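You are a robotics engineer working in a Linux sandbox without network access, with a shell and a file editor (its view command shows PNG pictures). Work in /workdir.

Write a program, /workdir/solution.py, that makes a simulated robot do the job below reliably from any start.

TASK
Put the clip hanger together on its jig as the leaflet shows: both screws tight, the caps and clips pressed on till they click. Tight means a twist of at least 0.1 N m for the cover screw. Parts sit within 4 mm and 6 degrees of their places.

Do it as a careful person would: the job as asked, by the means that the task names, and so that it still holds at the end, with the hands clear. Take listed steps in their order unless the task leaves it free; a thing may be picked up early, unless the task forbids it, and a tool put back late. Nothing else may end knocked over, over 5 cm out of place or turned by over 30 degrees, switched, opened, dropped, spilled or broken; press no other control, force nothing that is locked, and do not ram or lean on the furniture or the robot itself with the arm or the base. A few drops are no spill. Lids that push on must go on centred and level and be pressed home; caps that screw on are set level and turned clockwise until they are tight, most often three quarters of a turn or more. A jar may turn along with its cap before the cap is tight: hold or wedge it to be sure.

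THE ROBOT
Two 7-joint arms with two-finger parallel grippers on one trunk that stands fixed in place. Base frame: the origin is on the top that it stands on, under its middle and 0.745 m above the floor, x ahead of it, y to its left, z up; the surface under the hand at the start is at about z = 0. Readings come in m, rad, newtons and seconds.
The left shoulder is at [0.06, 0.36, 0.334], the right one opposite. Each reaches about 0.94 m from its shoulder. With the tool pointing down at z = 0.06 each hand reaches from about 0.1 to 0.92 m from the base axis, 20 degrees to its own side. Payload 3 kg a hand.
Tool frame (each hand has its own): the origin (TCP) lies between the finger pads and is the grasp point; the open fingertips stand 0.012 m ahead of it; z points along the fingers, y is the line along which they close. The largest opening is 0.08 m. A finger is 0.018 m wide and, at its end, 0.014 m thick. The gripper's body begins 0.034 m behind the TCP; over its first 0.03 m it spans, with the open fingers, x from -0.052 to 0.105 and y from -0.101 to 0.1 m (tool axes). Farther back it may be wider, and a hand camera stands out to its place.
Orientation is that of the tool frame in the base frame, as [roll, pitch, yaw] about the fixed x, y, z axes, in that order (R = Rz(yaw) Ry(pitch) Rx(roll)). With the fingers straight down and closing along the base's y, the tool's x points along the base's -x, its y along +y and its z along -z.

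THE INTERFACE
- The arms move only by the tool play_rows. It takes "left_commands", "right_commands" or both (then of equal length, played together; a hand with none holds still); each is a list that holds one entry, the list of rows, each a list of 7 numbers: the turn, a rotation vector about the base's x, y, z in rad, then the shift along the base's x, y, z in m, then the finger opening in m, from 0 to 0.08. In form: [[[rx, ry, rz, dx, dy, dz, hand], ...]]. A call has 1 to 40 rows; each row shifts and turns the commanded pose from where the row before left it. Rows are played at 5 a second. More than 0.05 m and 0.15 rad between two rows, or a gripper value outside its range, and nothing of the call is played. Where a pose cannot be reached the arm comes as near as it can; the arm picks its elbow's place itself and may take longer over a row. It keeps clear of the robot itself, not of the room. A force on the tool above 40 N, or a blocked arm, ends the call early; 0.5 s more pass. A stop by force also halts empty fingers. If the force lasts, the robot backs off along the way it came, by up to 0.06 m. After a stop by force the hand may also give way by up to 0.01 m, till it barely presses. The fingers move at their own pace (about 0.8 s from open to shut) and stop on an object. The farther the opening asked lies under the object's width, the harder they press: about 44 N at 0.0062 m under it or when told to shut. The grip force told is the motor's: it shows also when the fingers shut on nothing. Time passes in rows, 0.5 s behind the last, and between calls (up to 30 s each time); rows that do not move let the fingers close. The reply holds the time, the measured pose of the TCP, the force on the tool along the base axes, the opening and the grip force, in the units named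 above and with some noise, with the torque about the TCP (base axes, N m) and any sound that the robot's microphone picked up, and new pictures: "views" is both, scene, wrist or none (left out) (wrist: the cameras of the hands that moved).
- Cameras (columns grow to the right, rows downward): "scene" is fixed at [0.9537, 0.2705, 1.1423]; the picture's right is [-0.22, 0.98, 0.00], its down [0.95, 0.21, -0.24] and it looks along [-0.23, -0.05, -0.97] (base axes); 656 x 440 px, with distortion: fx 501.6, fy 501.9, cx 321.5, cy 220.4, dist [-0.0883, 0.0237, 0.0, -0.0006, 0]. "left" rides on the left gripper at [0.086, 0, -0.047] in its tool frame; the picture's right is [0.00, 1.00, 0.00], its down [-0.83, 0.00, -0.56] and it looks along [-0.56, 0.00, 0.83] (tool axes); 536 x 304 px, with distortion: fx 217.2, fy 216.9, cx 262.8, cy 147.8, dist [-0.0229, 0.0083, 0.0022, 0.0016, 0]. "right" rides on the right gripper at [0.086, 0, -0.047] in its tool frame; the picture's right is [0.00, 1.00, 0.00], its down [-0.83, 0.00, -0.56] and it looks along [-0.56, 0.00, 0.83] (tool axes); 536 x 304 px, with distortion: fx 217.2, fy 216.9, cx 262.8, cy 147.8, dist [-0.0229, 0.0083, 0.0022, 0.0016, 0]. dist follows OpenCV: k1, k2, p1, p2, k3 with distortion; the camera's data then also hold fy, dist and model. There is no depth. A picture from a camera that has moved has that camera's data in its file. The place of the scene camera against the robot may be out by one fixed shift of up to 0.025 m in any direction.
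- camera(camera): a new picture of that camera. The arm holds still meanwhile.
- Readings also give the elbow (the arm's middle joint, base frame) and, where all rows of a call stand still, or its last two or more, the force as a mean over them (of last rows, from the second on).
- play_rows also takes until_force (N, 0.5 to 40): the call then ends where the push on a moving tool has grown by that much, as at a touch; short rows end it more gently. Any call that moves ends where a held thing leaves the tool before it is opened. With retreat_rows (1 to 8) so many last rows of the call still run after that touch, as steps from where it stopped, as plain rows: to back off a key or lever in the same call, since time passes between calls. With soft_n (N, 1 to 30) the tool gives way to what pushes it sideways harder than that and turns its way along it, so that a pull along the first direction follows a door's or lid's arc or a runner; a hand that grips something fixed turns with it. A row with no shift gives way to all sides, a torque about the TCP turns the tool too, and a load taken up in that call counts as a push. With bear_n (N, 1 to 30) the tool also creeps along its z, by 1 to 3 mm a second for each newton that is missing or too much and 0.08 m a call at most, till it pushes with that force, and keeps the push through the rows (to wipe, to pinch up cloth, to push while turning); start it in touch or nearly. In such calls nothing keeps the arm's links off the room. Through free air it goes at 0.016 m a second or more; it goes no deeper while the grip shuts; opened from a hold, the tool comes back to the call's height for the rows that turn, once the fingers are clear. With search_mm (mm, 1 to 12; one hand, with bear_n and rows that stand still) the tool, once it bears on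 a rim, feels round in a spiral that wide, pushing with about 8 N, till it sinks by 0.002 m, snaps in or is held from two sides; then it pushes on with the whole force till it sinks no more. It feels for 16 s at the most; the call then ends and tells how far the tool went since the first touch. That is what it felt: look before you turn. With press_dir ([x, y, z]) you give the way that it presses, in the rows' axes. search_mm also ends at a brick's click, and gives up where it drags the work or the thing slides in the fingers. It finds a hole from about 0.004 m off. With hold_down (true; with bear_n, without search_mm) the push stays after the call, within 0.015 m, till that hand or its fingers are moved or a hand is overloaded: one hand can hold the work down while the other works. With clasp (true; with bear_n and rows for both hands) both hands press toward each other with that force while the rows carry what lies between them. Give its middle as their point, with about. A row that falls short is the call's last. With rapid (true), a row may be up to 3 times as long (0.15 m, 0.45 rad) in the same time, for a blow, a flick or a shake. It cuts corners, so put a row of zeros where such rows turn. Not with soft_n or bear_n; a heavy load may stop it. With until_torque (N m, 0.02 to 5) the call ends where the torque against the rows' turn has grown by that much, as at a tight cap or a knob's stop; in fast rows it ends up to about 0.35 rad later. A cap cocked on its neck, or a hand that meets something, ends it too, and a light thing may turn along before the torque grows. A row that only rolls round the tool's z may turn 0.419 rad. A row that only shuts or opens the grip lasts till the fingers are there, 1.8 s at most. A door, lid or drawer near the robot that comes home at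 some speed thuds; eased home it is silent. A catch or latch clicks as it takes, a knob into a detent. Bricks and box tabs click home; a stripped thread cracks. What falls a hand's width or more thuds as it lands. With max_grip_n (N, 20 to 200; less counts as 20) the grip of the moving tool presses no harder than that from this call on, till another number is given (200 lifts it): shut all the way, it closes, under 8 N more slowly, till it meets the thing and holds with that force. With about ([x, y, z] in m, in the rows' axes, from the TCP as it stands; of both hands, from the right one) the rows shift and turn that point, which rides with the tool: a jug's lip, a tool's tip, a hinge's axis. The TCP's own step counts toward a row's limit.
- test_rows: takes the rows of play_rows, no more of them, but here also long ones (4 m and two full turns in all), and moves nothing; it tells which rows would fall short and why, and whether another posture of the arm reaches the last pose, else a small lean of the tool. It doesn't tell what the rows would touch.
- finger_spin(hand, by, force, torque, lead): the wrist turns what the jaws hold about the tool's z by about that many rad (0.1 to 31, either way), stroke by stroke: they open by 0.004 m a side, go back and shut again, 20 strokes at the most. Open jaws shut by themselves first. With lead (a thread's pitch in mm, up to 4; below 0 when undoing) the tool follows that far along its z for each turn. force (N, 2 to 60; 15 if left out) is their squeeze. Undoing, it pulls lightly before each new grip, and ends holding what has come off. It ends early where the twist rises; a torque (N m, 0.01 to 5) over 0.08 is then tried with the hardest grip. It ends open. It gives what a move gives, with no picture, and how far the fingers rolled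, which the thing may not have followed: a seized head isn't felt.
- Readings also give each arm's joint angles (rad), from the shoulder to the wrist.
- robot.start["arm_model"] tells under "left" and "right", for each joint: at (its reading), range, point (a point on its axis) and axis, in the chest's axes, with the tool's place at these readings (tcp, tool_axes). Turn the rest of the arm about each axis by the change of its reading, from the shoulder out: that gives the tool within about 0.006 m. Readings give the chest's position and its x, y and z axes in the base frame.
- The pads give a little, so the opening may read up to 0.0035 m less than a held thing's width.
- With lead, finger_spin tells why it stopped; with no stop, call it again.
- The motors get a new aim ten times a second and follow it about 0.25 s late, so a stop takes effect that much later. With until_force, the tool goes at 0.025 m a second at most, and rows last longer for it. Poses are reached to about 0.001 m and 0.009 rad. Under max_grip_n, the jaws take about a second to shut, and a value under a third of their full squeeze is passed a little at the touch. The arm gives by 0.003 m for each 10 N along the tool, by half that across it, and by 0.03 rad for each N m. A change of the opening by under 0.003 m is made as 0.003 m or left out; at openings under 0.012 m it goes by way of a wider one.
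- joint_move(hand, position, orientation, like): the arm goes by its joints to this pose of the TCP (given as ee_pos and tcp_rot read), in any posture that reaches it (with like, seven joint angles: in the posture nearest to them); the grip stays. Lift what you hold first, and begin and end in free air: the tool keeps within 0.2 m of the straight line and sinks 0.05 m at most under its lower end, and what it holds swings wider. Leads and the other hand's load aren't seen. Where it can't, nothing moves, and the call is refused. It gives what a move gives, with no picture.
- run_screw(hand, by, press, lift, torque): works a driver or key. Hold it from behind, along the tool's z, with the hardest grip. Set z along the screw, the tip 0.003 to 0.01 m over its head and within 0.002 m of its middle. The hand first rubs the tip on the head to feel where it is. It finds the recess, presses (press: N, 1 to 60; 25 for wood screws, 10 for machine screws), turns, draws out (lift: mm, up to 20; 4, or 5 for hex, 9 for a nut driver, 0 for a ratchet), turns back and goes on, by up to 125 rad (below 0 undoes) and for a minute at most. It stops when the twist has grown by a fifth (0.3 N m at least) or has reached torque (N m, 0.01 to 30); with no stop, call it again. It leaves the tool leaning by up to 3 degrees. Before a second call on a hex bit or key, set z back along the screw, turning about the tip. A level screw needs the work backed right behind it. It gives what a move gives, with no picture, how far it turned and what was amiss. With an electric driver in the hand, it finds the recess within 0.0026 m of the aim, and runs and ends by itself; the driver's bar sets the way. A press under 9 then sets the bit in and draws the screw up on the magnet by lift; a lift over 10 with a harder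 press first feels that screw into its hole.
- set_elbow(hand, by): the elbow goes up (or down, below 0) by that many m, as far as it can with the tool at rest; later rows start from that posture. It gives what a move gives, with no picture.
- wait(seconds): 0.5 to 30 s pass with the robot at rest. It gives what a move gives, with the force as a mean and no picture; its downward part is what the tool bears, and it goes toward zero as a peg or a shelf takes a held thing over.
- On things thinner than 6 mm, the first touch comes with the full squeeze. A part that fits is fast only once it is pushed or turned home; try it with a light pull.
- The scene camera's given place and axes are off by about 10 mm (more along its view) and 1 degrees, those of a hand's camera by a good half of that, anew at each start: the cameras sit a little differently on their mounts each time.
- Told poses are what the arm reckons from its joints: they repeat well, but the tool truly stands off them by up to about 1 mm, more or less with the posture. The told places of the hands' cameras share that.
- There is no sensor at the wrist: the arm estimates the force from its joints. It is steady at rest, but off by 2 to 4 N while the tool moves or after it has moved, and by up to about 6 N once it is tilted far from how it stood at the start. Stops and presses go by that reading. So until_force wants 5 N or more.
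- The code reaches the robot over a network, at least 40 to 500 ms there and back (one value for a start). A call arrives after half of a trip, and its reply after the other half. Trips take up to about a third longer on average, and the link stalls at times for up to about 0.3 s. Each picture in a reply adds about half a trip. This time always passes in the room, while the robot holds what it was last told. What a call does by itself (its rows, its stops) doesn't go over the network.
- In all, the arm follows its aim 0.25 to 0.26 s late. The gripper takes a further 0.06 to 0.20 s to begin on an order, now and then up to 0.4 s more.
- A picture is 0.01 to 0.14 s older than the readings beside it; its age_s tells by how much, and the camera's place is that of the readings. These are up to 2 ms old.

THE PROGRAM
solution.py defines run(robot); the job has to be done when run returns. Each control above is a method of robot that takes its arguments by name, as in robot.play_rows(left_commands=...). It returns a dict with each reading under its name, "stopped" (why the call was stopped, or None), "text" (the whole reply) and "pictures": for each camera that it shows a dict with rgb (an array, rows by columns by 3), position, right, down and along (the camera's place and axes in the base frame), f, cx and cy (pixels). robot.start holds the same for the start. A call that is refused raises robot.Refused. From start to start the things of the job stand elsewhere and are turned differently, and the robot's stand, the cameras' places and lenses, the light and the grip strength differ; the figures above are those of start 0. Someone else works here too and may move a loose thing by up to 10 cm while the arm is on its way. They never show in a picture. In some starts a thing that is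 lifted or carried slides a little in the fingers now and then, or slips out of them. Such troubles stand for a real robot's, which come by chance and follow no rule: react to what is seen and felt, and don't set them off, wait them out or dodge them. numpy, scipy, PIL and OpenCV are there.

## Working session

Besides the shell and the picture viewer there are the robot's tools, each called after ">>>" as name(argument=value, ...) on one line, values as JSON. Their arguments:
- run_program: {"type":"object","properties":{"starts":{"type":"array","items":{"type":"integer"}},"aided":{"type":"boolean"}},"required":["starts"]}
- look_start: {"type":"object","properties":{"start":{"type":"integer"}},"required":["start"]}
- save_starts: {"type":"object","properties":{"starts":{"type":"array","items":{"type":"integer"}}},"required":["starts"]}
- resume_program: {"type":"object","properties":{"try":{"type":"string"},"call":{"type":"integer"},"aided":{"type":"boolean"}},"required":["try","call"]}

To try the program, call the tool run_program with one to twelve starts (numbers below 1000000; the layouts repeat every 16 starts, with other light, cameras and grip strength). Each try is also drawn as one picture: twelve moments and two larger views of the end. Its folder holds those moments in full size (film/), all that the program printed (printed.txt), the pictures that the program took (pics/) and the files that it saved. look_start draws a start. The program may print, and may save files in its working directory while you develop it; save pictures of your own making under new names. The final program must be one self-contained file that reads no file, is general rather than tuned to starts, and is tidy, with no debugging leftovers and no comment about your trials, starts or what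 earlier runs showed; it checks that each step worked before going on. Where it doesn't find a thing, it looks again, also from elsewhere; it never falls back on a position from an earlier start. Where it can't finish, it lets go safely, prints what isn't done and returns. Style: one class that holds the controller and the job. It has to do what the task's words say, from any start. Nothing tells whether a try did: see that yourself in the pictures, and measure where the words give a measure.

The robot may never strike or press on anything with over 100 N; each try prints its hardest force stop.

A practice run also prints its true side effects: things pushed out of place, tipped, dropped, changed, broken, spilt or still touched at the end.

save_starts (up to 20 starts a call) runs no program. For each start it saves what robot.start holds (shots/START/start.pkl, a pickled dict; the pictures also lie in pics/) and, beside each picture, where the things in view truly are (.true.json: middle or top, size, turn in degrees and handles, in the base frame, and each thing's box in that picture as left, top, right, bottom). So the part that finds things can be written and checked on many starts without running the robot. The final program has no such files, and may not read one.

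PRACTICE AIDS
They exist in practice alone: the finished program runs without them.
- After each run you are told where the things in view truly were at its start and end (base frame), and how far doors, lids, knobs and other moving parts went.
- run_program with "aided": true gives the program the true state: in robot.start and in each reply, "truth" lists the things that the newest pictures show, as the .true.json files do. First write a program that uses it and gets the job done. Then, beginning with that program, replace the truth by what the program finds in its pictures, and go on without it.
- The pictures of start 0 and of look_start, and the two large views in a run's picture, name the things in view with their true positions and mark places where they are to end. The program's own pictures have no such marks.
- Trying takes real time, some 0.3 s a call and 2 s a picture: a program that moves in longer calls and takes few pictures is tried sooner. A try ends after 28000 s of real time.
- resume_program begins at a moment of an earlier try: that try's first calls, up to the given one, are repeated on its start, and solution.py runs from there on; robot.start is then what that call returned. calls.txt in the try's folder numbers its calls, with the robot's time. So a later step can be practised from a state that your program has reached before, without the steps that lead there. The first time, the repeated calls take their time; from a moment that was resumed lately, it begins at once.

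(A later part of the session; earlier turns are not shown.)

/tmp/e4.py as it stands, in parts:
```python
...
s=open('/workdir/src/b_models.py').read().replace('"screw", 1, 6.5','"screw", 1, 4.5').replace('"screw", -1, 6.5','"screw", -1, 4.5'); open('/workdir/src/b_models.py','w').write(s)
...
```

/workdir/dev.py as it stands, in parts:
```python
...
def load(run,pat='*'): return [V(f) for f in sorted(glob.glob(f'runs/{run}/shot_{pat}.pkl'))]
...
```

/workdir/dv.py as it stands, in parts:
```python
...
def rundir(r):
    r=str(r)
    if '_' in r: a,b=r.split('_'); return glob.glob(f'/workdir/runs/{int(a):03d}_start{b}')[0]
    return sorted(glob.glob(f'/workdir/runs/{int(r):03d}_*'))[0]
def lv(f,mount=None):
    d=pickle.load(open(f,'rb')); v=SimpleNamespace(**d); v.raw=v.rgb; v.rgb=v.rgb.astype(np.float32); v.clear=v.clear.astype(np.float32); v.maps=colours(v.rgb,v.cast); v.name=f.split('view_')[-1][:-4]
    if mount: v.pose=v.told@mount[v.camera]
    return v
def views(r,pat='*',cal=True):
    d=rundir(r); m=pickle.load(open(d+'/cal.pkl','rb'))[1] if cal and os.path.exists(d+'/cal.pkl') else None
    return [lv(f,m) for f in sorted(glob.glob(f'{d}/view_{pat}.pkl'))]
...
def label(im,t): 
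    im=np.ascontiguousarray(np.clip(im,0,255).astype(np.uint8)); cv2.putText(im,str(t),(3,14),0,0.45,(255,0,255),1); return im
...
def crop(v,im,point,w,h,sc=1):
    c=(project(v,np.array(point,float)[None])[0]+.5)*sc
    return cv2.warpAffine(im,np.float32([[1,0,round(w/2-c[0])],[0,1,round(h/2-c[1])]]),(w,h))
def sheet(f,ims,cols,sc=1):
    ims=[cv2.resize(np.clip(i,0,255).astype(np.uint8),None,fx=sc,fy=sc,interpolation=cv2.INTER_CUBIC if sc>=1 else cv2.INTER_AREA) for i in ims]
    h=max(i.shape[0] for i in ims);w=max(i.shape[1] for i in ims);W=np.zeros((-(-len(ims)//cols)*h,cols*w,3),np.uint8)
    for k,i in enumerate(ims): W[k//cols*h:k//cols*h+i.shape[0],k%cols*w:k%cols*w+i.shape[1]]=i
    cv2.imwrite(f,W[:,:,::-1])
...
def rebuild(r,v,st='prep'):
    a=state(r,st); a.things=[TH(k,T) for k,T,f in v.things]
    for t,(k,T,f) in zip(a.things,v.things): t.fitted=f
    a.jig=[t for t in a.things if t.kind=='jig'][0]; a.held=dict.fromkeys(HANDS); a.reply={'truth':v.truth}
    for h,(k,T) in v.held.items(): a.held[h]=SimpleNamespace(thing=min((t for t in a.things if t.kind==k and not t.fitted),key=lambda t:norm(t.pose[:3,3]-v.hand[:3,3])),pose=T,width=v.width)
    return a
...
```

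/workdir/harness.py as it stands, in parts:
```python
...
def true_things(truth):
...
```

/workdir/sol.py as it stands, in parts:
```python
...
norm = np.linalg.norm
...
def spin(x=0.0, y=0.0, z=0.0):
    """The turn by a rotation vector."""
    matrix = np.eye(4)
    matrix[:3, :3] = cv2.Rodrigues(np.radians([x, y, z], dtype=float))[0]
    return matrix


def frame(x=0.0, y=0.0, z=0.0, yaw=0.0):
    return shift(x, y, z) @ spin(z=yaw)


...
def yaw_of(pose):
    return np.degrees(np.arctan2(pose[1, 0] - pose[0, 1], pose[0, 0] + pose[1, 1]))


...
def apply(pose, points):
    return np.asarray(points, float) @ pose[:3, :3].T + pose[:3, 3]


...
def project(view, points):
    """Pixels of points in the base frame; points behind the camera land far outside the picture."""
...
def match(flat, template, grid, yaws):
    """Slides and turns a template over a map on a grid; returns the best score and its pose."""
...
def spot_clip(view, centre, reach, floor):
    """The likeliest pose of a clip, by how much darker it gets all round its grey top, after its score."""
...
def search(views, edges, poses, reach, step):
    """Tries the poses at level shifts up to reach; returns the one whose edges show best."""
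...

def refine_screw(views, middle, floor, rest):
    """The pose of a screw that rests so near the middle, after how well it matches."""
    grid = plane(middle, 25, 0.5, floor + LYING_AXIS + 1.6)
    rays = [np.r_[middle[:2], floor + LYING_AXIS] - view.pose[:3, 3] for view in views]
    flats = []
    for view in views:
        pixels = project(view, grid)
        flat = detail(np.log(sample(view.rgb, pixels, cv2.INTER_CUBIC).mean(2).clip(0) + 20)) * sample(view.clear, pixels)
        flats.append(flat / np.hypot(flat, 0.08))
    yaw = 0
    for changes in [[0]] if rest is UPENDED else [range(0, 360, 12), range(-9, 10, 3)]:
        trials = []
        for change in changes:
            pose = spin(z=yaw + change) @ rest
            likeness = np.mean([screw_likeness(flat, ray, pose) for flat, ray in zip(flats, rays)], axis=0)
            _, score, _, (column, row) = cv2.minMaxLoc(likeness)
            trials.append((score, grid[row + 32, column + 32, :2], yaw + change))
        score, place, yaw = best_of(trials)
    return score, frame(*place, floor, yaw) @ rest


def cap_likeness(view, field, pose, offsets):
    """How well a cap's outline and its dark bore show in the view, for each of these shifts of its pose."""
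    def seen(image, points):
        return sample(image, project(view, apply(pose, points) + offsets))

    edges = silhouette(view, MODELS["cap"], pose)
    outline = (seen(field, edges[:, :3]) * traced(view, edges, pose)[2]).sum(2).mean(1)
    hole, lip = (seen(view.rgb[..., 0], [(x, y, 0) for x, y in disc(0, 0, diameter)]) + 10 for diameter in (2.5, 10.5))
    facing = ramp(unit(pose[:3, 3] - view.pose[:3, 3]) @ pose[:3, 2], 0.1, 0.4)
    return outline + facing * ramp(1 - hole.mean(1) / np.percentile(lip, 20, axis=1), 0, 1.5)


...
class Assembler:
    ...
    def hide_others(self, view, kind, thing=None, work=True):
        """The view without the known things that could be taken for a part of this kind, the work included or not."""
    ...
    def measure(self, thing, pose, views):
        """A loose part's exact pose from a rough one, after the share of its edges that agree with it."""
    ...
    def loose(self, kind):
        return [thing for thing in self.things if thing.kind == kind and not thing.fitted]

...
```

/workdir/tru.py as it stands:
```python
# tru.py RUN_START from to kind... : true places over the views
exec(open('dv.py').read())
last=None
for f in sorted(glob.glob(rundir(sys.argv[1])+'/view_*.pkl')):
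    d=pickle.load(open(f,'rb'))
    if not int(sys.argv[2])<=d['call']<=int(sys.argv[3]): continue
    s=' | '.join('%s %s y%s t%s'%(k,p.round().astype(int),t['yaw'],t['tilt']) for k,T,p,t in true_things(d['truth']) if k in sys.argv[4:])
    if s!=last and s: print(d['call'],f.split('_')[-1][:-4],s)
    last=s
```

```bash
cd /workdir && grep -n "^STEP" runs/077_start320/log.txt | tail -3; awk '/STEP screw1/{f=1} f' runs/077_start320/log.txt | grep -vE "^  (spot|fit)|raiseelbow|travel l  |travel r  " | cut -c1-200 | head -70
```

```text
431:STEP leftarm
492:STEP cover
559:STEP screw1
STEP screw1
   #298 673s inspect r  views=wrist (739.2 -265.7 43.3 y7.8 t9.8) w80.0 F [-2. -0.  1.] q-0.0/466  
   #302 679s inspect r  views=wrist (698.6 -243.8 53.2 y97.9 t5.0) w80.0 F [-1. -1. -1.] q0.2/517  
seek [v64 v65] screw [ 703.8 -270.6   12.3] 60 screw(696.6 -270.6 10.2 y0.0 t74.0) True -> (697.6 -269.6 10.2 y0.0 t74.0) 
measure screw(696.6 -270.6 10.2 y0.0 t74.0) (697.6 -269.6 10.2 y0.0 t74.0) [v64 v65] -> [0.60 (710.2 -260.0 10.2 y-114.0 t74.0)] err [ 0.3 -0.6  0.3] yaw 0.0 tilt 74
measure screw(696.6 -270.6 10.2 y0.0 t74.0) (696.6 -270.6 10.2 y0.0 t74.0) [v64 v65] -> [0.60 (710.2 -260.0 10.2 y-114.0 t74.0)] err [ 0.3 -0.6  0.3] yaw 0.0 tilt 74
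inspect right screw(710.2 -260.0 10.2 y-114.0 t74.0) -> [v64 v65] 
   #312 697s pick r  views=wrist (702.0 -276.8 67.6 y-113.9 t45.2) w25.4 F [-2.  2.  2.] q0.3/527  
measure screw(710.2 -260.0 10.2 y-114.0 t74.0) (710.2 -260.0 10.2 y-114.0 t74.0) [v66] -> [0.69 (709.2 -261.5 2.2 y-114.0 t74.0)] err [-0.7 -2.1 -7.7] yaw 0.0 tilt 74
measure screw(710.2 -260.0 10.2 y-114.0 t74.0) (710.2 -260.0 10.2 y-114.0 t74.0) [v64 v65 v66] -> [0.61 (709.7 -260.5 10.2 y-114.0 t74.0)] err [-0.2 -1.1  0.3] yaw 0.0 tilt 74
   #313 699s pick r   (702.2 -277.0 52.7 y-113.9 t45.2) w25.4 F [-1.  1.  4.] q0.3/517  
   #314 701s pick r  until_f=8 (702.2 -276.8 23.2 y-113.9 t45.2) w25.1 F [-1.  0.  4.] q0.3/498  
   #315 702s setfingers r   (702.2 -276.8 23.1 y-113.9 t45.3) w9.3 F [-3.  1.  5.] q0.3/497  
pick right screw(709.7 -260.5 10.2 y-114.0 t74.0) {spot=(-1.6 0.0 11.1 y0.0 t29.0) pose=(-7.4 0.0 21.6 y0.0 t29.0) opening=25.00 cost=0.57} [v64 v65] -> True 
   #319 712s putdown r  until_f=6 (575.9 20.7 27.2 y-89.8 t44.8) w9.3 F [-2.  1.  4.] q0.2/510 row 10 (right hand): TOUCH 
   #320 713s ease r   (575.5 20.8 28.4 y-89.8 t44.8) w9.3 F [-2.  2.  3.] q0.2/510  
   #321 714s setfingers r   (575.5 20.8 28.4 y-89.8 t44.8) w17.4 F [-2.  1.  3.] q0.2/510  
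   #322 715s letgo r   (575.4 20.4 58.5 y-89.8 t44.8) w17.4 F [-4.  1.  2.] q0.2/529  
put_down right (575.7 37.7 14.2 y-90.0 t74.0) -> None 
ferry right [(666.1 194.2 29.2 y89.7 t0.0) (666.1 194.2 29.2 y119.7 t0.0) (666.1 194.2 29.2 y149.7 t0.0) (666.1 194.2 29.2 y179.7 t0.0) (666.1 194.2 29.2 y-150.3 t0.0) (666.1 194.2 29.2 y-120.3 t0.0)]
   #329 736s inspect l  views=wrist (607.8 8.3 39.6 y-32.3 t20.0) w80.0 F [ 0.  0. -2.] q0.1/461  
   #334 744s inspect l  views=wrist (560.0 8.1 60.2 y-122.2 t5.0) w80.0 F [ 1. -1. -0.] q0.2/544  
seek [v67 v68] screw [575.5  31.5  17.5] 60 screw(575.5 38.7 15.4 y-89.7 t73.8) True -> (567.3 30.5 14.2 y0.0 t74.0) 
measure screw(575.5 38.7 15.4 y-89.7 t73.8) (567.3 30.5 14.2 y0.0 t74.0) [v67 v68] -> [0.75 (576.9 41.2 14.2 y-93.0 t74.0)] err [0.5 1.  0.3] yaw -0.0 tilt 74
measure screw(575.5 38.7 15.4 y-89.7 t73.8) (575.5 38.7 15.4 y-89.7 t73.8) [v67 v68] -> [0.75 (576.9 41.2 14.2 y-93.0 t74.0)] err [0.5 1.  0.3] yaw -0.0 tilt 74
inspect left screw(576.9 41.2 14.2 y-93.0 t74.0) -> [v67 v68] 
   #337 750s pick l  views=wrist (575.5 22.2 73.3 y-92.8 t45.1) w25.1 F [ 1.  1. -1.] q-0.1/474  
measure screw(576.9 41.2 14.2 y-93.0 t74.0) (576.9 41.2 14.2 y-93.0 t74.0) [v69] -> [0.75 (576.9 41.2 14.2 y-93.0 t74.0)] err [0.5 1.  0.3] yaw -0.0 tilt 74
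measure screw(576.9 41.2 14.2 y-93.0 t74.0) (576.9 41.2 14.2 y-93.0 t74.0) [v67 v68 v69] -> [0.75 (576.9 41.2 14.2 y-93.0 t74.0)] err [0.5 1.  0.3] yaw -0.0 tilt 74
   #338 752s pick l   (575.3 23.0 58.1 y-92.8 t45.1) w25.1 F [ 1.  2. -0.] q-0.1/466  
   #339 754s pick l  until_f=8 (575.7 22.6 28.0 y-92.8 t45.1) w25.1 F [0. 1. 1.] q-0.1/447  
   #340 755s setfingers l   (575.8 22.5 28.1 y-92.8 t45.1) w9.3 F [0. 1. 1.] q-0.1/446  
pick left screw(576.9 41.2 14.2 y-93.0 t74.0) {spot=(-1.6 0.0 11.1 y0.0 t29.0) pose=(-7.4 0.0 21.6 y0.0 t29.0) opening=25.00 cost=0.57} [v67 v68] -> True 
take screw [(666.1 194.2 29.2 y89.7 t0.0) (666.1 194.2 29.2 y119.7 t0.0) (666.1 194.2 29.2 y149.7 t0.0) (666.1 194.2 29.2 y179.7 t0.0) (666.1 194.2 29.2 y-150.3 t0.0) (666.1 194.2 29.2 y-120.3 t0.0)] 
   #347 766s aimat l  views=wrist (659.4 190.3 82.6 y29.3 t29.0) w9.0 F [-0.  1.  1.] q-0.4/554  
aim_at left (666.1 194.2 29.2 y29.7 t0.0) -> (659.2 190.9 50.9 y29.6 t29.0) 
   #348 768s insert l   (659.8 191.3 63.6 y29.5 t29.0) w9.0 F [0. 0. 2.] q-0.5/541  
   #349 769s aimat l  views=wrist (659.7 191.1 63.6 y29.3 t29.0) w9.0 F [0. 0. 2.] q-0.5/541  
aim_at left (666.1 194.2 29.2 y29.7 t0.0) -> (659.1 190.8 50.9 y29.6 t29.0) 
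   #350 771s settle l   (659.3 191.2 61.6 y29.8 t29.0) w9.0 F [-1.  1.  1.] q-0.5/540  
   #351 773s settle l   (659.1 191.0 59.7 y29.6 t28.9) w9.0 F [1. 0. 2.] q-0.5/538  
   #352 775s lower l  until_f=7.00 (660.0 190.3 56.6 y29.6 t28.9) w9.0 F [0. 1. 2.] q-0.5/537 row 6 (left hand): TOUCH 
   #353 776s ease l   (659.2 191.0 57.6 y29.6 t28.9) w9.0 F [0. 0. 0.] q-0.5/537  
lower left (659.1 190.8 50.9 y29.6 t29.0) 4 -> 5.67 
   #354 793s feel l  bear_n=10.00 search_=3.00 press_d=[0 0 -1] (659.0 193.1 53.6 y30.3 t29.3) w9.0 F [-2. -3. 10.] q-0.5/534  {'the left tool went since the first touch': [-0.0002, 0.0023, -0.0027]}
feel left (659.1 190.8 50.9 y29.6 t29.0) -> 2.67 
   #355 810s feel l  bear_n=10.00 search_=3.00 press_d=[0 0 -1] (659.9 196.0 50.1 y33.1 t29.0) w9.0 F [-1.  1.  2.] q-0.5/531 row 2 (left hand): the force on the tool passed its limit at 40 N (the rea
feel left (659.1 190.8 50.9 y29.6 t29.0) -> -0.83 
insert left (666.1 194.2 29.2 y29.7 t0.0) 6 -> True 
   #356 811s setfingers l   (659.7 196.0 50.1 y33.0 t29.0) w14.9 F [-1.  1.  1.] q-0.5/531  
   #357 813s letgo l   (659.3 196.0 79.3 y33.0 t29.0) w14.9 F [1. 0. 0.] q-0.5/551  
   #361 820s settle l   (665.8 193.7 59.9 y-15.4 t0.2) w22.0 F [ 0. -0.  2.] q0.2/535  
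   #362 822s settle l   (666.4 194.8 60.2 y-15.2 t0.3) w22.0 F [ 1. -0.  1.] q0.2/536  
   #363 825s lower l  until_f=6 (666.9 194.4 53.0 y-15.2 t0.3) w22.0 F [-0.  0.  2.] q0.2/532 row 11 (left hand): TOUCH 
   #364 826s ease l   (666.8 194.6 53.0 y-15.2 t0.3) w22.0 F [-0.  0.  1.] q0.2/532  
lower left (666.1 194.2 47.0 y-15.3 t0.0) 3 6 -> 6.00 
touch left [666.13 194.24 35.00] 22 -> 6.00 
   #365 828s setfingers l   (666.8 194.6 53.0 y-15.2 t0.3) w18.9 F [0. 0. 0.] q0.2/532  
   #366 829s liftoff l   (665.8 194.3 65.1 y-15.2 t0.3) w18.9 F [-1.  1.  1.] q0.2/539  
   #370 834s settle l   (665.6 194.1 59.9 y-15.0 t0.4) w0.0 F [-1.  0.  1.] q0.2/536  
   #371 836s settle l   (665.8 194.3 59.6 y-15.5 t0.2) w0.0 F [-0.  0.  1.] q0.2/536  
   #372 838s lower l  until_f=6 (666.0 194.2 57.7 y-15.5 t0.2) w0.0 F [-1. -1.  2.] q0.2/535 row 5 (left hand): TOUCH 
   #373 839s ease l   (666.0 194.2 57.7 y-15.5 t0.1) w0.0 F [-1. -1.  1.] q0.2/535  
lower left (666.1 194.2 47.0 y-15.3 t0.0) 3 6 -> 10.70 
touch left [666.13 194.24 35.00] 0 -> 10.70 
   #374 840s rundown l   (665.5 194.4 72.9 y-15.4 t0.2) w0.0 F [-0.  0. -1.] q0.2/543  
run_down left screw(658.9 194.2 37.2 y0.0 t74.0) (666.1 194.2 29.2 y29.7 t0.0) -> False 
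   #378 848s inspect l  views=wrist (704.5 183.4 62.7 y-15.6 t20.1) w80.0 F [-1. -0.  0.] q0.2/455  
   #384 857s inspect l  views=wrist (658.8 166.2 80.4 y-105.6 t5.2) w80.0 F [-0.  1.  0.] q0.2/544  
seek [v72 v73] screw [666.1 194.2  39.3] 60 screw(658.9 194.2 37.2 y0.0 t74.0) True -> None 
```

```bash
cd /workdir && awk '/^run_down/{f=1} f' runs/077_start320/log.txt | grep -vE "^  (fit)|raiseelbow|travel l  |travel r  |survey [lr]" | cut -c1-200 | head -50; python3 tru.py 77_320 340 420 screw | cut -c1-140
```

```text
run_down left screw(658.9 194.2 37.2 y0.0 t74.0) (666.1 194.2 29.2 y29.7 t0.0) -> False 
   #378 848s inspect l  views=wrist (704.5 183.4 62.7 y-15.6 t20.1) w80.0 F [-1. -0.  0.] q0.2/455  
   #384 857s inspect l  views=wrist (658.8 166.2 80.4 y-105.6 t5.2) w80.0 F [-0.  1.  0.] q0.2/544  
  spot screw 0.00 (578.9 114.2 20.2 y0.0 t74.0)
  spot screw 0.04 (558.9 79.2 14.2 y0.0 t74.0)
seek [v72 v73] screw [666.1 194.2  39.3] 60 screw(658.9 194.2 37.2 y0.0 t74.0) True -> None 
measure screw(658.9 194.2 37.2 y0.0 t74.0) (658.9 194.2 37.2 y0.0 t74.0) [v72 v73] -> [0.41 (676.2 205.8 37.2 y-135.0 t74.0)] err [0.1 0.7 0.3] yaw 0.0 tilt 76
  spot screw 1.30 (658.9 197.2 37.2 y0.0 t74.0)
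  spot screw 1.57 (665.9 194.2 14.2 y0.0 t74.0)
  spot screw 1.30 (658.9 197.2 37.2 y0.0 t74.0)
seek [v72 v73] screw [666.1 194.2  39.3] 60 screw(658.9 194.2 37.2 y0.0 t74.0) False -> (665.9 194.2 14.2 y0.0 t74.0) 
measure screw(658.9 194.2 37.2 y0.0 t74.0) (665.9 194.2 14.2 y0.0 t74.0) [v72 v73] -> [0.44 (681.4 181.6 32.2 y96.0 t74.0)] err [  9.6 -11.3  -4.7] yaw 0.0 tilt 76
measure screw(658.9 194.2 37.2 y0.0 t74.0) (658.9 194.2 37.2 y0.0 t74.0) [v72 v73] -> [0.41 (676.2 205.8 37.2 y-135.0 t74.0)] err [0.1 0.7 0.3] yaw 0.0 tilt 76
inspect left screw(658.9 194.2 37.2 y0.0 t74.0) -> [] 
   #388 866s findagain l  views=wrist (662.8 194.7 237.6 y-15.6 t20.2) w80.0 F [ 1. -0. -1.] q0.0/562  
  spot screw 0.09 (556.9 351.2 20.2 y0.0 t74.0)
  spot screw 0.09 (554.9 360.2 2.2 y0.0 t74.0)
  spot screw 0.09 (556.9 354.2 14.2 y0.0 t74.0)
seek [v74] screw [666.1 194.2  39.3] 200 screw(658.9 194.2 37.2 y0.0 t74.0) -> None 
   #391 871s findagain l  views=wrist (663.6 189.4 237.1 y54.5 t20.2) w80.0 F [-1.  0.  1.] q-0.1/590  
  spot screw 0.08 (755.9 200.2 20.2 y0.0 t74.0)
  spot screw 0.08 (764.9 204.2 2.2 y0.0 t74.0)
  spot screw 0.08 (758.9 201.2 14.2 y0.0 t74.0)
seek [v75] screw [666.1 194.2  39.3] 200 screw(658.9 194.2 37.2 y0.0 t74.0) -> None 
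find_again left screw(658.9 194.2 37.2 y0.0 t74.0) -> False 
  spot board 0.92 (668.1 -205.0 0.0 y90.9 t0.0)
seek [v76 v77 v78 v79 v80 v81] board [665.6 170.5] 620 -> (668.1 -205.0 0.0 y90.9 t0.0) 
  spot bar 0.70 (673.9 523.4 0.0 y179.2 t0.0)
  spot bar 0.78 (672.5 523.8 0.0 y180.0 t0.0)
seek [v76 v77 v78 v79 v80 v81] bar [665.6 170.5] 620 -> (672.5 523.8 0.0 y180.0 t0.0) 
  spot cap 0.73 (461.0 -112.1 0.0 y0.0 t0.0)
  spot cap 0.79 (461.4 -112.8 0.0 y0.0 t0.0)
seek [v76 v77 v78 v79 v80 v81] cap [665.6 170.5] 620 -> (461.4 -112.8 0.0 y0.0 t0.0) 
  spot cap 0.71 (506.0 184.9 0.0 y0.0 t0.0)
  spot cap 0.75 (505.4 185.2 0.0 y0.0 t0.0)
seek [v76 v77 v78 v79 v80 v81] cap [665.6 170.5] 620 -> (505.4 185.2 0.0 y0.0 t0.0) 
  spot clip 0.96 (469.8 329.2 0.0 y140.0 t0.0)
  spot clip 0.96 (469.8 329.2 0.0 y140.0 t0.0)
seek [v76 v77 v78 v79 v80 v81] clip [665.6 170.5] 620 -> (469.8 329.2 0.0 y140.0 t0.0) 
  spot clip 0.92 (627.6 626.3 0.0 y165.0 t0.0)
  spot clip 0.92 (627.6 626.3 0.0 y165.0 t0.0)
seek [v76 v77 v78 v79 v80 v81] clip [665.6 170.5] 620 -> (627.6 626.3 0.0 y165.0 t0.0) 
  spot screw 1.39 (716.2 -74.3 2.2 y0.0 t74.0)
  spot screw 1.39 (716.2 -74.3 2.2 y0.0 t74.0)
seek [v76 v77 v78 v79 v80 v81] screw [665.6 170.5] 620 -> (716.2 -74.3 2.2 y0.0 t74.0) 
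  spot screw 0.41 (516.1 -136.4 2.2 y0.0 t74.0)
  spot screw 0.41 (516.1 -136.4 2.2 y0.0 t74.0)
  spot screw 0.41 (516.1 -130.4 10.2 y0.0 t74.0)
seek [v76 v77 v78 v79 v80 v81] screw [665.6 170.5] 620 -> None 
  spot screw 0.41 (516.1 -136.4 2.2 y0.0 t74.0)
347 aimat screw [725 -74   4] y-48.0 t74 | screw [667 194  69] y-169.0 t1
349 aimat screw [725 -74   4] y-48.0 t74 | screw [667 195  49] y-169.0 t1
378 inspect screw [725 -74   4] y-48.0 t74 | screw [671 200  39] y160.0 t76
```

```bash
cd /workdir && cat > t44.py <<'E'
exec(open('dv.py').read())
vs=[v for v in views('77_320','0[67]*',cal=False) if v.name[:3] in('069','070','071','072','073','074')]
ims=[]
for v in vs:
    im=cv2.resize(v.raw,None,fx=3,fy=3,interpolation=cv2.INTER_CUBIC)
    p=(666,194,35) if v.name[:3]>'069' else (576,35,14)
    ims.append(label(crop(v,im,p,400,330,3),v.name))
sheet('v/a.png',ims,3)
E
python3 t44.py
```

```text
(no output)
```

View /workdir/v/a.png

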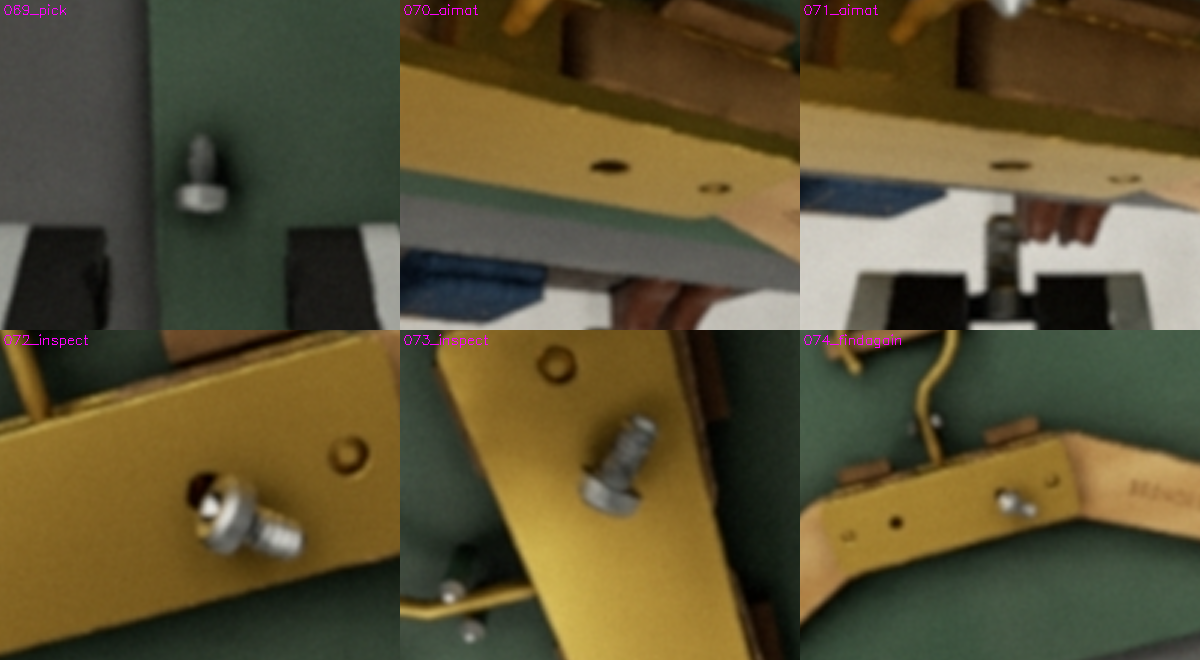

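```bash
cd /workdir && cat > t45.py <<'E'
import glob,re,collections
rows=[]
for f in sorted(glob.glob('runs/0[5-7]*/log.txt')):
    t=open(f).read()
    for m in re.finditer(r'STEP screw\d(.*?)(?=\nSTATE|\Z)',t,re.S):
        seq=[]
        for l in m.group(1).split('\n'):
            if l.startswith('lower') and ' 4 -> ' in l: seq.append('L'+l.split()[-1])
            elif l.startswith('feel'): seq.append('F'+l.split()[-1])
            elif ' feel ' in l and 'went' in l: seq.append(re.search(r"touch': (\[.*?\])",l).group(1).replace('0.00','').replace(' ','')+('!' if 'limit' in l else ''))
            elif l.startswith('insert'): seq.append('I'+l.split()[-1][0])
            elif l.startswith('run_down'): seq.append('R'+l.split()[-1][0])
        rows.append((f.split('/')[1],seq))
print(len(rows))
import numpy as np
easy=[r for r in rows if len(r[1])==3 and r[1][-1]=='RT']
print('easy',len(easy),np.percentile([float(r[1][0][1:]) for r in easy],[0,10,50,90,100]))
for r in rows:
    if r not in easy and r[1]: print(r[0],' '.join(r[1])[:150])
E
python3 t45.py | head -70
```

```text
95
easy 77 [-1.54  -0.788  0.04   0.89   1.56 ]
055_start254 L5.09 [-08,05,-5] F-0.01 IT RT
055_start255 L5.85 [-25,01,-58] F-0.45 IT RT
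055_start255 L2.62 [-08,02,-01] F0.22 IT RT
069_start291 L5.23 [18,28,-59] F-0.67 IT RT
069_start293 L6.38 [-19,18,-71] F-0.72 IT RT
069_start299 L6.84 [-21,43,-75] F-0.76 IT RT
069_start300 L6.50 [-1,36,-71] F-0.60 IT RF L1.87 IT RT
069_start313 L2.54 [05,13,0.0] F0.34 IT RT
071_start306 L6.35 [-1,14,-62] F-0.05 IT RT
071_start310 L5.88 [-09,24,-64] F-0.62 IT RT
077_start319 L5.69 [-1,-15,-59] F-0.21 IT RT
077_start320 L5.67 [-02,23,-27] F2.67 [07,26,-39]! F-0.83 IT RF
077_start323 L5.13 [-36,05,-53] F-0.47 IT RT
077_start323 L5.21 [-35,24,-54] F-0.19 IT RT
077_start325 L5.70 [-14,27,-68] F-1.20 IT RT
077_start325 L6.16 [-02,15,-71] F-1.14 IT RT
```

```bash
cd /workdir && cat > t45.py <<'E'
import glob,re,collections
tot=collections.Counter(); fe=collections.Counter()
for f in sorted(glob.glob('runs/0[4-7]*/log.txt')):
    t=open(f).read()
    for m in re.finditer(r'STEP (\w+?)\d?\n(.*?)(?=\nSTATE|\Z)',t,re.S):
        seq=[]
        for l in m.group(2).split('\n'):
            if l.startswith('lower') and ' 4 -> ' in l: seq.append('L'+l.split()[-1])
            elif l.startswith('feel'): seq.append('F'+l.split()[-1])
            elif ' feel ' in l: seq.append('!' if 'limit' in l else 's' if 'SANK' in l else '.')
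            elif l.startswith('insert'): seq.append('I'+l.split()[-1][0])
            elif l.startswith(('run_down','snap_on')): seq.append('R'+l.split()[-1][0])
            elif l.startswith('check'): seq.append('C'+l.split('-> ')[1][0])
        k=m.group(1); tot[k]+=1; n=sum(s[0]=='F' for s in seq); fe[k]+=n>0
        if n>1 and any(a[0]=='F' and b in '!s.' for a,b in zip(seq,seq[1:])): print(f.split('/')[1],k,' '.join(seq)[:170])
print(tot,fe)
E
python3 t45.py | head -50
```

```text
045_start239 clip L5.44 s F4.94 s F5.04 L6.74 s F4.94 . F4.34 L5.04 . F4.64 . F4.14 IF L0.30 IT CT RT
055_start254 cover L2.49 . F2.29 s F2.49 IT CT
057_start255 clip L2.30 s F2.10 s F2.20 IT CT RT
069_start293 clip L3.05 s F2.95 s F2.95 IT CT RT
071_start309 clip L3.25 s F3.15 s F3.45 L3.45 s F3.05 s F3.25 IT CT RT
071_start309 clip L2.48 s F2.28 . F1.68 IT CT RT
071_start310 clip L4.33 s F2.63 . F1.73 IT CT RT
077_start320 screw L5.67 . F2.67 ! F-0.83 IT RF
077_start321 clip L3.29 s F3.19 s F3.19 IT CT RT
077_start322 clip L6.42 . F3.22 . F2.02 IT CF RF
Counter({'clip': 122, 'screw': 121, 'cap': 112, 'cover': 62, 'yoke': 61, 'hook': 61, 'rightarm': 61, 'leftarm': 61, 'secure': 60, 'tight': 57, 'bar': 56, '0': 7}) Counter({'cap': 58, 'screw': 22, 'rightarm': 19, 'clip': 17, 'bar': 14, 'leftarm': 5, 'hook': 4, 'cover': 4, '0': 1, 'yoke': 1, 'tight': 0, 'secure': 0})
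```

```bash
cd /workdir && cat > t46.py <<'E'
exec(open('dv.py').read())
import re
src=open('sol.py').read()
a=src.index('def refine_screw'); b=src.index('def cap_likeness')
base=src[a:b]
alts={'mean':base,'blue':base.replace('.mean(2).clip(0) + 20','[..., 2].clip(0) + 20'),'min':base.replace('.mean(2).clip(0) + 20','.min(2).clip(0) + 20')}
part=int(sys.argv[1])
for d in sorted(glob.glob('runs/077*')+glob.glob('runs/069*')+glob.glob('runs/071*'))[part::2]:
    t=open(d+'/log.txt').read(); r=d[5:8]+'_'+d.split('start')[1]; done=set()
    for m in re.finditer(r'measure screw\((\S+) (\S+) (\S+) .*?\) \((\S+) (\S+) (\S+) y(\S+) t(\S+)\) \[v(\d+) v(\d+)\] -> \[(\S+)',t):
        g=m.groups()
        if g[8] in done or len(done)>3: continue
        done.add(g[8])
        try: vs=[views(r,'%03d_*'%int(n),False)[0] for n in g[8:10]]
        except IndexError: continue
        try: A=rebuild(r,vs[0])
        except Exception: continue
        th=min(A.loose('screw'),key=lambda x:norm(x.pose[:2,3]-np.float32(g[:2])))
        A.reply={'truth':vs[0].truth}
        pose=frame(*map(float,g[3:7]))@spin(y=float(g[7]))
        out=[]
        for k,code in alts.items():
            exec(code); s,p=A.measure(th,pose,vs); c=apply(p,(0,0,7.5))
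            o=[x for x in true_things(vs[0].truth)+true_things(vs[1].truth) if x[0]=='screw']
            e=min((norm(x[2]-c) for x in o),default=99)
            out.append('%s %.2f e%.1f y%d'%(k,s,e,yaw_of(p)))
        print(r,g[8],'z%d'%c[2],' | '.join(out),flush=True)
E
(python3 t46.py 0 > o1 2>&1 &) ; timeout 550 python3 t46.py 1 > o2 2>&1; sleep 15; cat o1 o2 | wc -l; cat o1 o2 | awk '{m+=$5;b+=$10;n+=$15;c++} END{print m/c,b/c,n/c}'; cat o1 o2 | awk '$5<0.55 || $10<0.55 || substr($6,2)+0>2 || substr($11,2)+0>2' | head -50
```

```text
133
0.672556 0.683308 0.683684
069_296 74 z12 mean 0.30 e0.3 y-84 | blue 0.37 e0.3 y-84 | min 0.37 e0.3 y-84
077_315 69 z16 mean 0.76 e2.1 y-156 | blue 0.76 e2.1 y-156 | min 0.77 e2.1 y-156
069_297 69 z7 mean 0.22 e174.7 y-63 | blue 0.21 e174.7 y-63 | min 0.22 e182.5 y12
069_297 71 z16 mean 0.26 e180.8 y102 | blue 0.25 e180.8 y102 | min 0.24 e180.8 y102
069_297 74 z7 mean 0.21 e178.3 y-69 | blue 0.20 e177.6 y-66 | min 0.20 e182.5 y12
071_306 76 z4 mean 0.50 e1.4 y-66 | blue 0.55 e1.4 y-66 | min 0.55 e1.4 y-66
077_320 72 z39 mean 0.41 e1.2 y-135 | blue 0.61 e1.4 y-135 | min 0.61 e1.4 y-135
077_320 100 z4 mean 0.33 e753.1 y-171 | blue 0.33 e753.1 y-174 | min 0.33 e753.1 y-174
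077_322 66 z4 mean 0.52 e0.9 y-66 | blue 0.58 e0.9 y-66 | min 0.58 e0.9 y-66
```

```bash
cd /workdir && cat > t47.py <<'E'
exec(open('dv.py').read())
out=[]
for d in sorted(glob.glob('runs/077*')+glob.glob('runs/076*')+glob.glob('runs/071*')+glob.glob('runs/069*')):
    r=d[5:8]+'_'+d.split('start')[1]; last=None; known=[]
    for f in sorted(glob.glob(d+'/view_*.pkl')):
        x=pickle.load(open(f,'rb'))
        tr=[(p,t) for k,T,p,t in true_things(x['truth']) if k=='clip']
        if x['truth'] is None: continue
        if not f.endswith(('inspect.pkl','pick.pkl')) or x['held']: continue
        v=SimpleNamespace(**x)
        for p,t in tr:
            px=project(v,p[None])[0]; dist=norm(v.pose[:3,3]-p)
            if abs(px[0]-268)<90 and abs(px[1]-152)<70 and dist<200 and not(p[2]>37.5 and t['tilt']<3 and p[2]<40.5):
                out.append((r,f,p,t['yaw'],t['tilt'],dist))
pickle.dump(out,open('clipviews.pkl','wb'))
import collections
print(len(out),collections.Counter((o[0],o[4]) for o in out if o[4]>5))
E
python3 t47.py
```

```text
312 Counter({('077_318', 180): 20, ('077_323', 168): 19, ('077_322', 180): 17, ('077_315', 180): 11, ('076_310', 90): 4, ('077_324', 180): 4, ('076_307', 90): 3, ('076_304', 90): 2, ('076_305', 90): 2, ('077_319', 90): 2, ('076_311', 90): 1, ('077_319', 46): 1, ('077_321', 22): 1})
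```

```bash
cd /workdir && cat > t48.py <<'E'
exec(open('dv.py').read())
out=pickle.load(open('clipviews.pkl','rb')); ims=[]; n={}
for r,f,p,yaw,tilt,dist in out:
    if (tilt>100 or 10<tilt<60 or r=='077_316' and p[0]>780 and p[1]<320 ) and n.get(r,0)<(3 if tilt>100 and r not in('077_324','077_315') else 1+(tilt>100)):
        n[r]=n.get(r,0)+1; v=lv(f); im=cv2.resize(v.raw,None,fx=2,fy=2,interpolation=cv2.INTER_CUBIC)
        ims.append(label(crop(v,im,p,330,270,2),'%s %s t%d'%(r,v.name[:3],tilt)))
sheet('v/a.png',ims,4); print(len(ims))
E
python3 t48.py
```

```text
16
```

View /workdir/v/a.png

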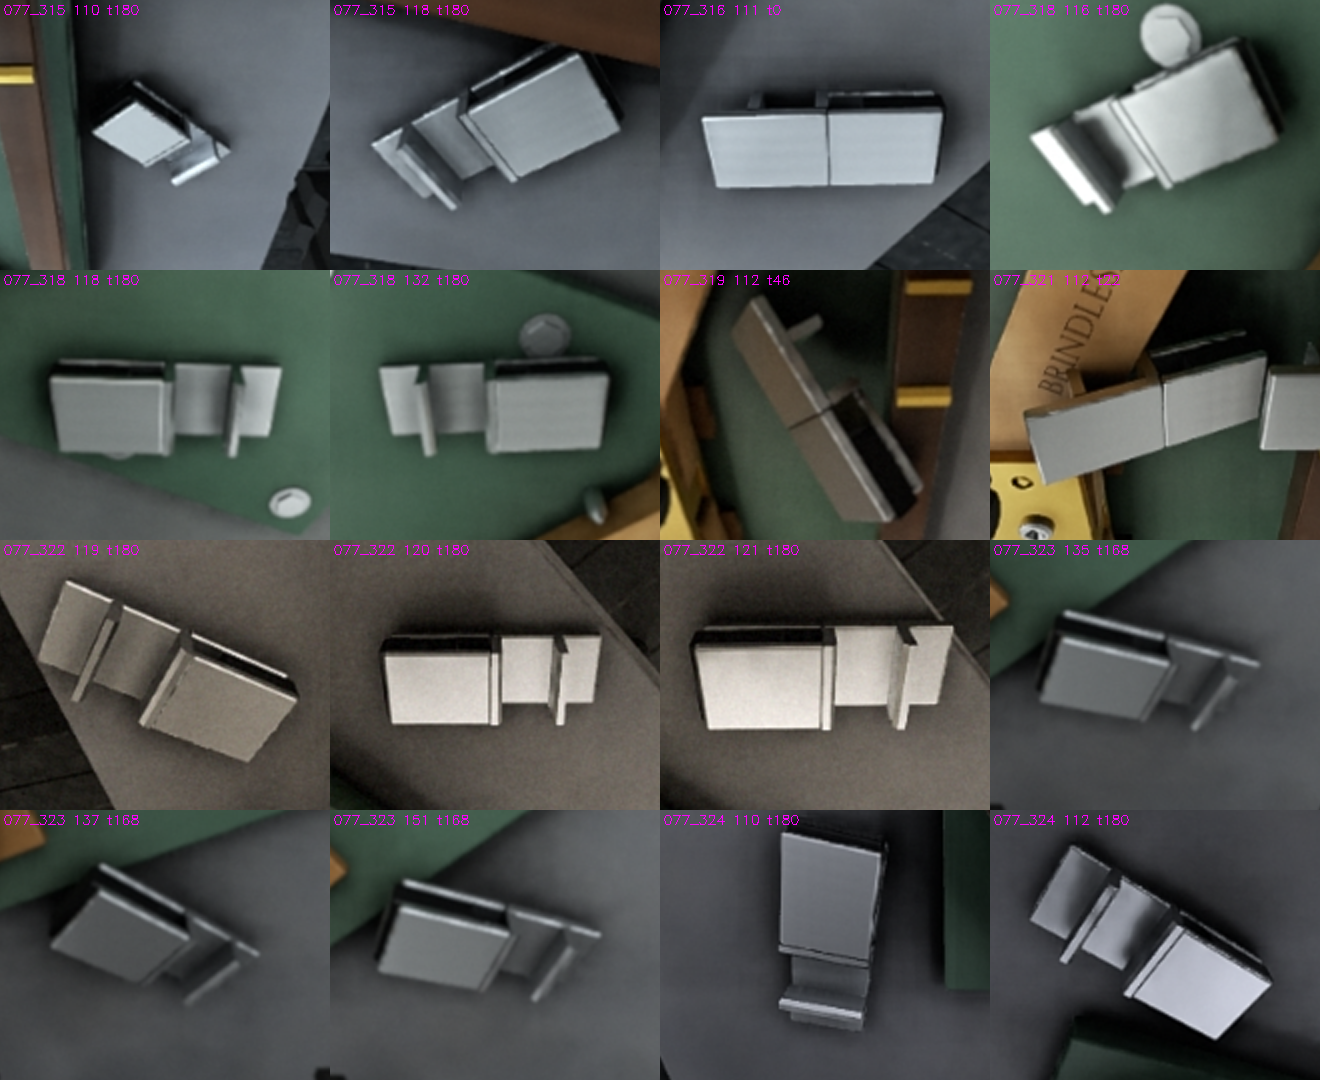

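```bash
cd /workdir && cat > t49.py <<'E'
import glob,re,collections
n=0; rows=[]
for f in sorted(glob.glob('runs/0[3-7]*/log.txt')):
    L=open(f).read().split('\n'); n+=any('STEP yoke' in l for l in L)
    kind=None;t0=0
    for i,l in enumerate(L):
        if l.startswith('pick ') and l.endswith('True'):
            kind=l.split(' ',2)[2].split('(')[0]; 
            for k in range(i-1,0,-1):
                m=re.match(r'   #\d+ (\d+)s.*?\((\S+) (\S+) (\S+)',L[k])
                if m: t0=int(m.group(1)); p0=m.groups()[1:]; break
        if 'the held thing left' in l:
            m=re.match(r'   #\d+ (\d+)s (\w+).*?\((\S+) (\S+) (\S+) \S+ t(\S+)\)',l)
            after=next((x for x in L[i:i+120] if x.startswith('measure '+str(kind))),'')
            tilt=re.search(r'tilt (\d+)',after)
            rows.append((kind,f.split('/')[1],int(m.group(1))-t0,m.group(2),m.groups()[2:5],tilt and tilt.group(1)))
print(n,'runs',collections.Counter(r[0] for r in rows))
for r in rows:
    if r[0] in('clip','cap','screw'): print(*r)
print(collections.Counter(min(r[2]//3*3,21) for r in rows))
E
python3 t49.py
```

```text
90 runs Counter({None: 87})
Counter({21: 87})
```

```bash
cd /workdir && sed -i "s/l.endswith('True')/l.rstrip().endswith('True')/" t49.py && python3 t49.py | cut -c1-120
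```

```text
90 runs Counter({'yoke': 17, 'cover': 15, 'screw': 11, 'clip': 11, 'hook': 9, 'bar': 8, 'cap': 7, 'right arm': 4, 'left 
screw 034_start216 244 tighten ('664.8', '146.3', '51.0') None
screw 034_start216 255 tighten ('665.1', '146.7', '50.9') None
screw 034_start219 244 tighten ('664.8', '144.8', '51.9') None
screw 036_start227 10 travel ('706.0', '-139.7', '39.9') 74
clip 044_start228 33 travel ('505.8', '369.7', '43.1') 0
clip 044_start232 31 travel ('567.4', '619.9', '82.9') None
cap 045_start239 2 travel ('794.8', '296.4', '45.3') 0
clip 045_start239 3 travel ('554.0', '320.2', '45.4') 0
screw 045_start250 226 tighten ('677.2', '191.2', '51.8') None
clip 055_start258 3 travel ('694.8', '628.2', '45.7') 0
clip 069_start293 2 travel ('673.3', '497.4', '44.4') 0
screw 069_start296 3 travel ('623.7', '-166.1', '42.4') 74
screw 071_start306 13 putdown ('613.6', '28.4', '26.5') 180
screw 071_start309 3 travel ('707.6', '-191.1', '41.2') 75
clip 074_start307 4 travel ('559.5', '450.8', '60.1') None
cap 076_start310 13 putdown ('672.0', '11.2', '41.3') 16
cap 076_start311 4 pickflipped ('455.3', '206.7', '60.6') 90
screw 077_start316 3 travel ('753.5', '-54.8', '41.7') 74
clip 077_start316 3 travel ('787.4', '275.4', '72.3') 0
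cap 077_start319 2 travel ('534.0', '45.2', '45.1') 160
clip 077_start319 2 travel ('763.0', '552.2', '44.2') 0
cap 077_start321 3 travel ('712.6', '408.1', '54.0') 0
clip 077_start321 3 travel ('781.1', '596.1', '45.7') 0
clip 077_start322 8 travel ('771.3', '450.6', '58.5') 0
clip 077_start322 5 putdown ('718.6', '169.8', '30.0') 180
screw 077_start324 7 travel ('611.8', '-14.4', '39.4') 74
cap 077_start324 1 travel ('664.4', '365.3', '79.3') 88
cap 077_start325 3 travel ('503.7', '-33.1', '48.8') 88
screw 077_start326 10 travel ('578.5', '31.9', '38.3') 29
Counter({3: 38, 0: 25, 6: 9, 21: 8, 9: 4, 12: 2, 15: 1})
```

```bash
cd /workdir && cat > t50.py <<'E'
exec(open('dv.py').read())
for r in ['77_315','77_317','77_318','77_322','77_323','77_324']:
    n=0; res=[]
    for f in sorted(glob.glob(rundir(r)+'/view_*.pkl')):
        if not f.endswith(('survey.pkl','findagain.pkl')) or int(f.split('view_')[1][:3])<100: continue
        x=pickle.load(open(f,'rb'))
        tr=[(p,t) for k,T,p,t in true_things(x['truth']) if k=='clip' and t['tilt']>120]
        if not tr: continue
        p,t=tr[0]; v=lv(f); px=project(v,p[None])[0]
        if not(30<px[0]<500 and 20<px[1]<260) or norm(v.pose[:2,3]-p[:2])>280: continue
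        A=rebuild(r,v); A.things=[t for t in A.things if t.kind!='clip' or t.fitted]; w=A.hide_others(v,'clip')
        fl=12 if p[2]>16 else 0
        s,q=spot_clip(w,p,15,fl); s2,q2=spot_clip(w,v.pose[:2,3],330,0)
        res.append('%.2f/%.2f%s'%(s,s2,'' if norm(apply(q2,(0,-10,7))[:2]-p[:2])<20 else 'x')); n+=1
        if n>=7: break
    print(r,*res)
E
python3 t50.py
```

```text
77_315 0.59/0.60 0.79/0.78 0.52/0.62x 0.81/0.82 0.57/0.62x 0.42/0.53x 0.40/0.53x
77_317 0.59/0.58 0.60/0.61 0.55/0.67x 0.62/0.62 0.50/0.69x 0.64/0.63 0.51/0.69x
77_318 0.69/0.71 0.71/0.71 0.67/0.63 0.70/0.68 0.70/0.70 0.67/0.61 0.70/0.69
77_322 0.66/0.66 0.69/0.69 0.71/0.72 0.55/0.56 0.81/0.88 0.62/0.66 0.65/0.65
77_323 0.66/0.66 0.42/0.48x 0.56/0.56 0.60/0.60 0.76/0.76 0.77/0.77 0.82/0.82
77_324 0.75/0.77 0.70/0.70 0.53/0.69x 0.60/0.64x 0.55/0.69x 0.62/0.68x 0.59/0.58
```

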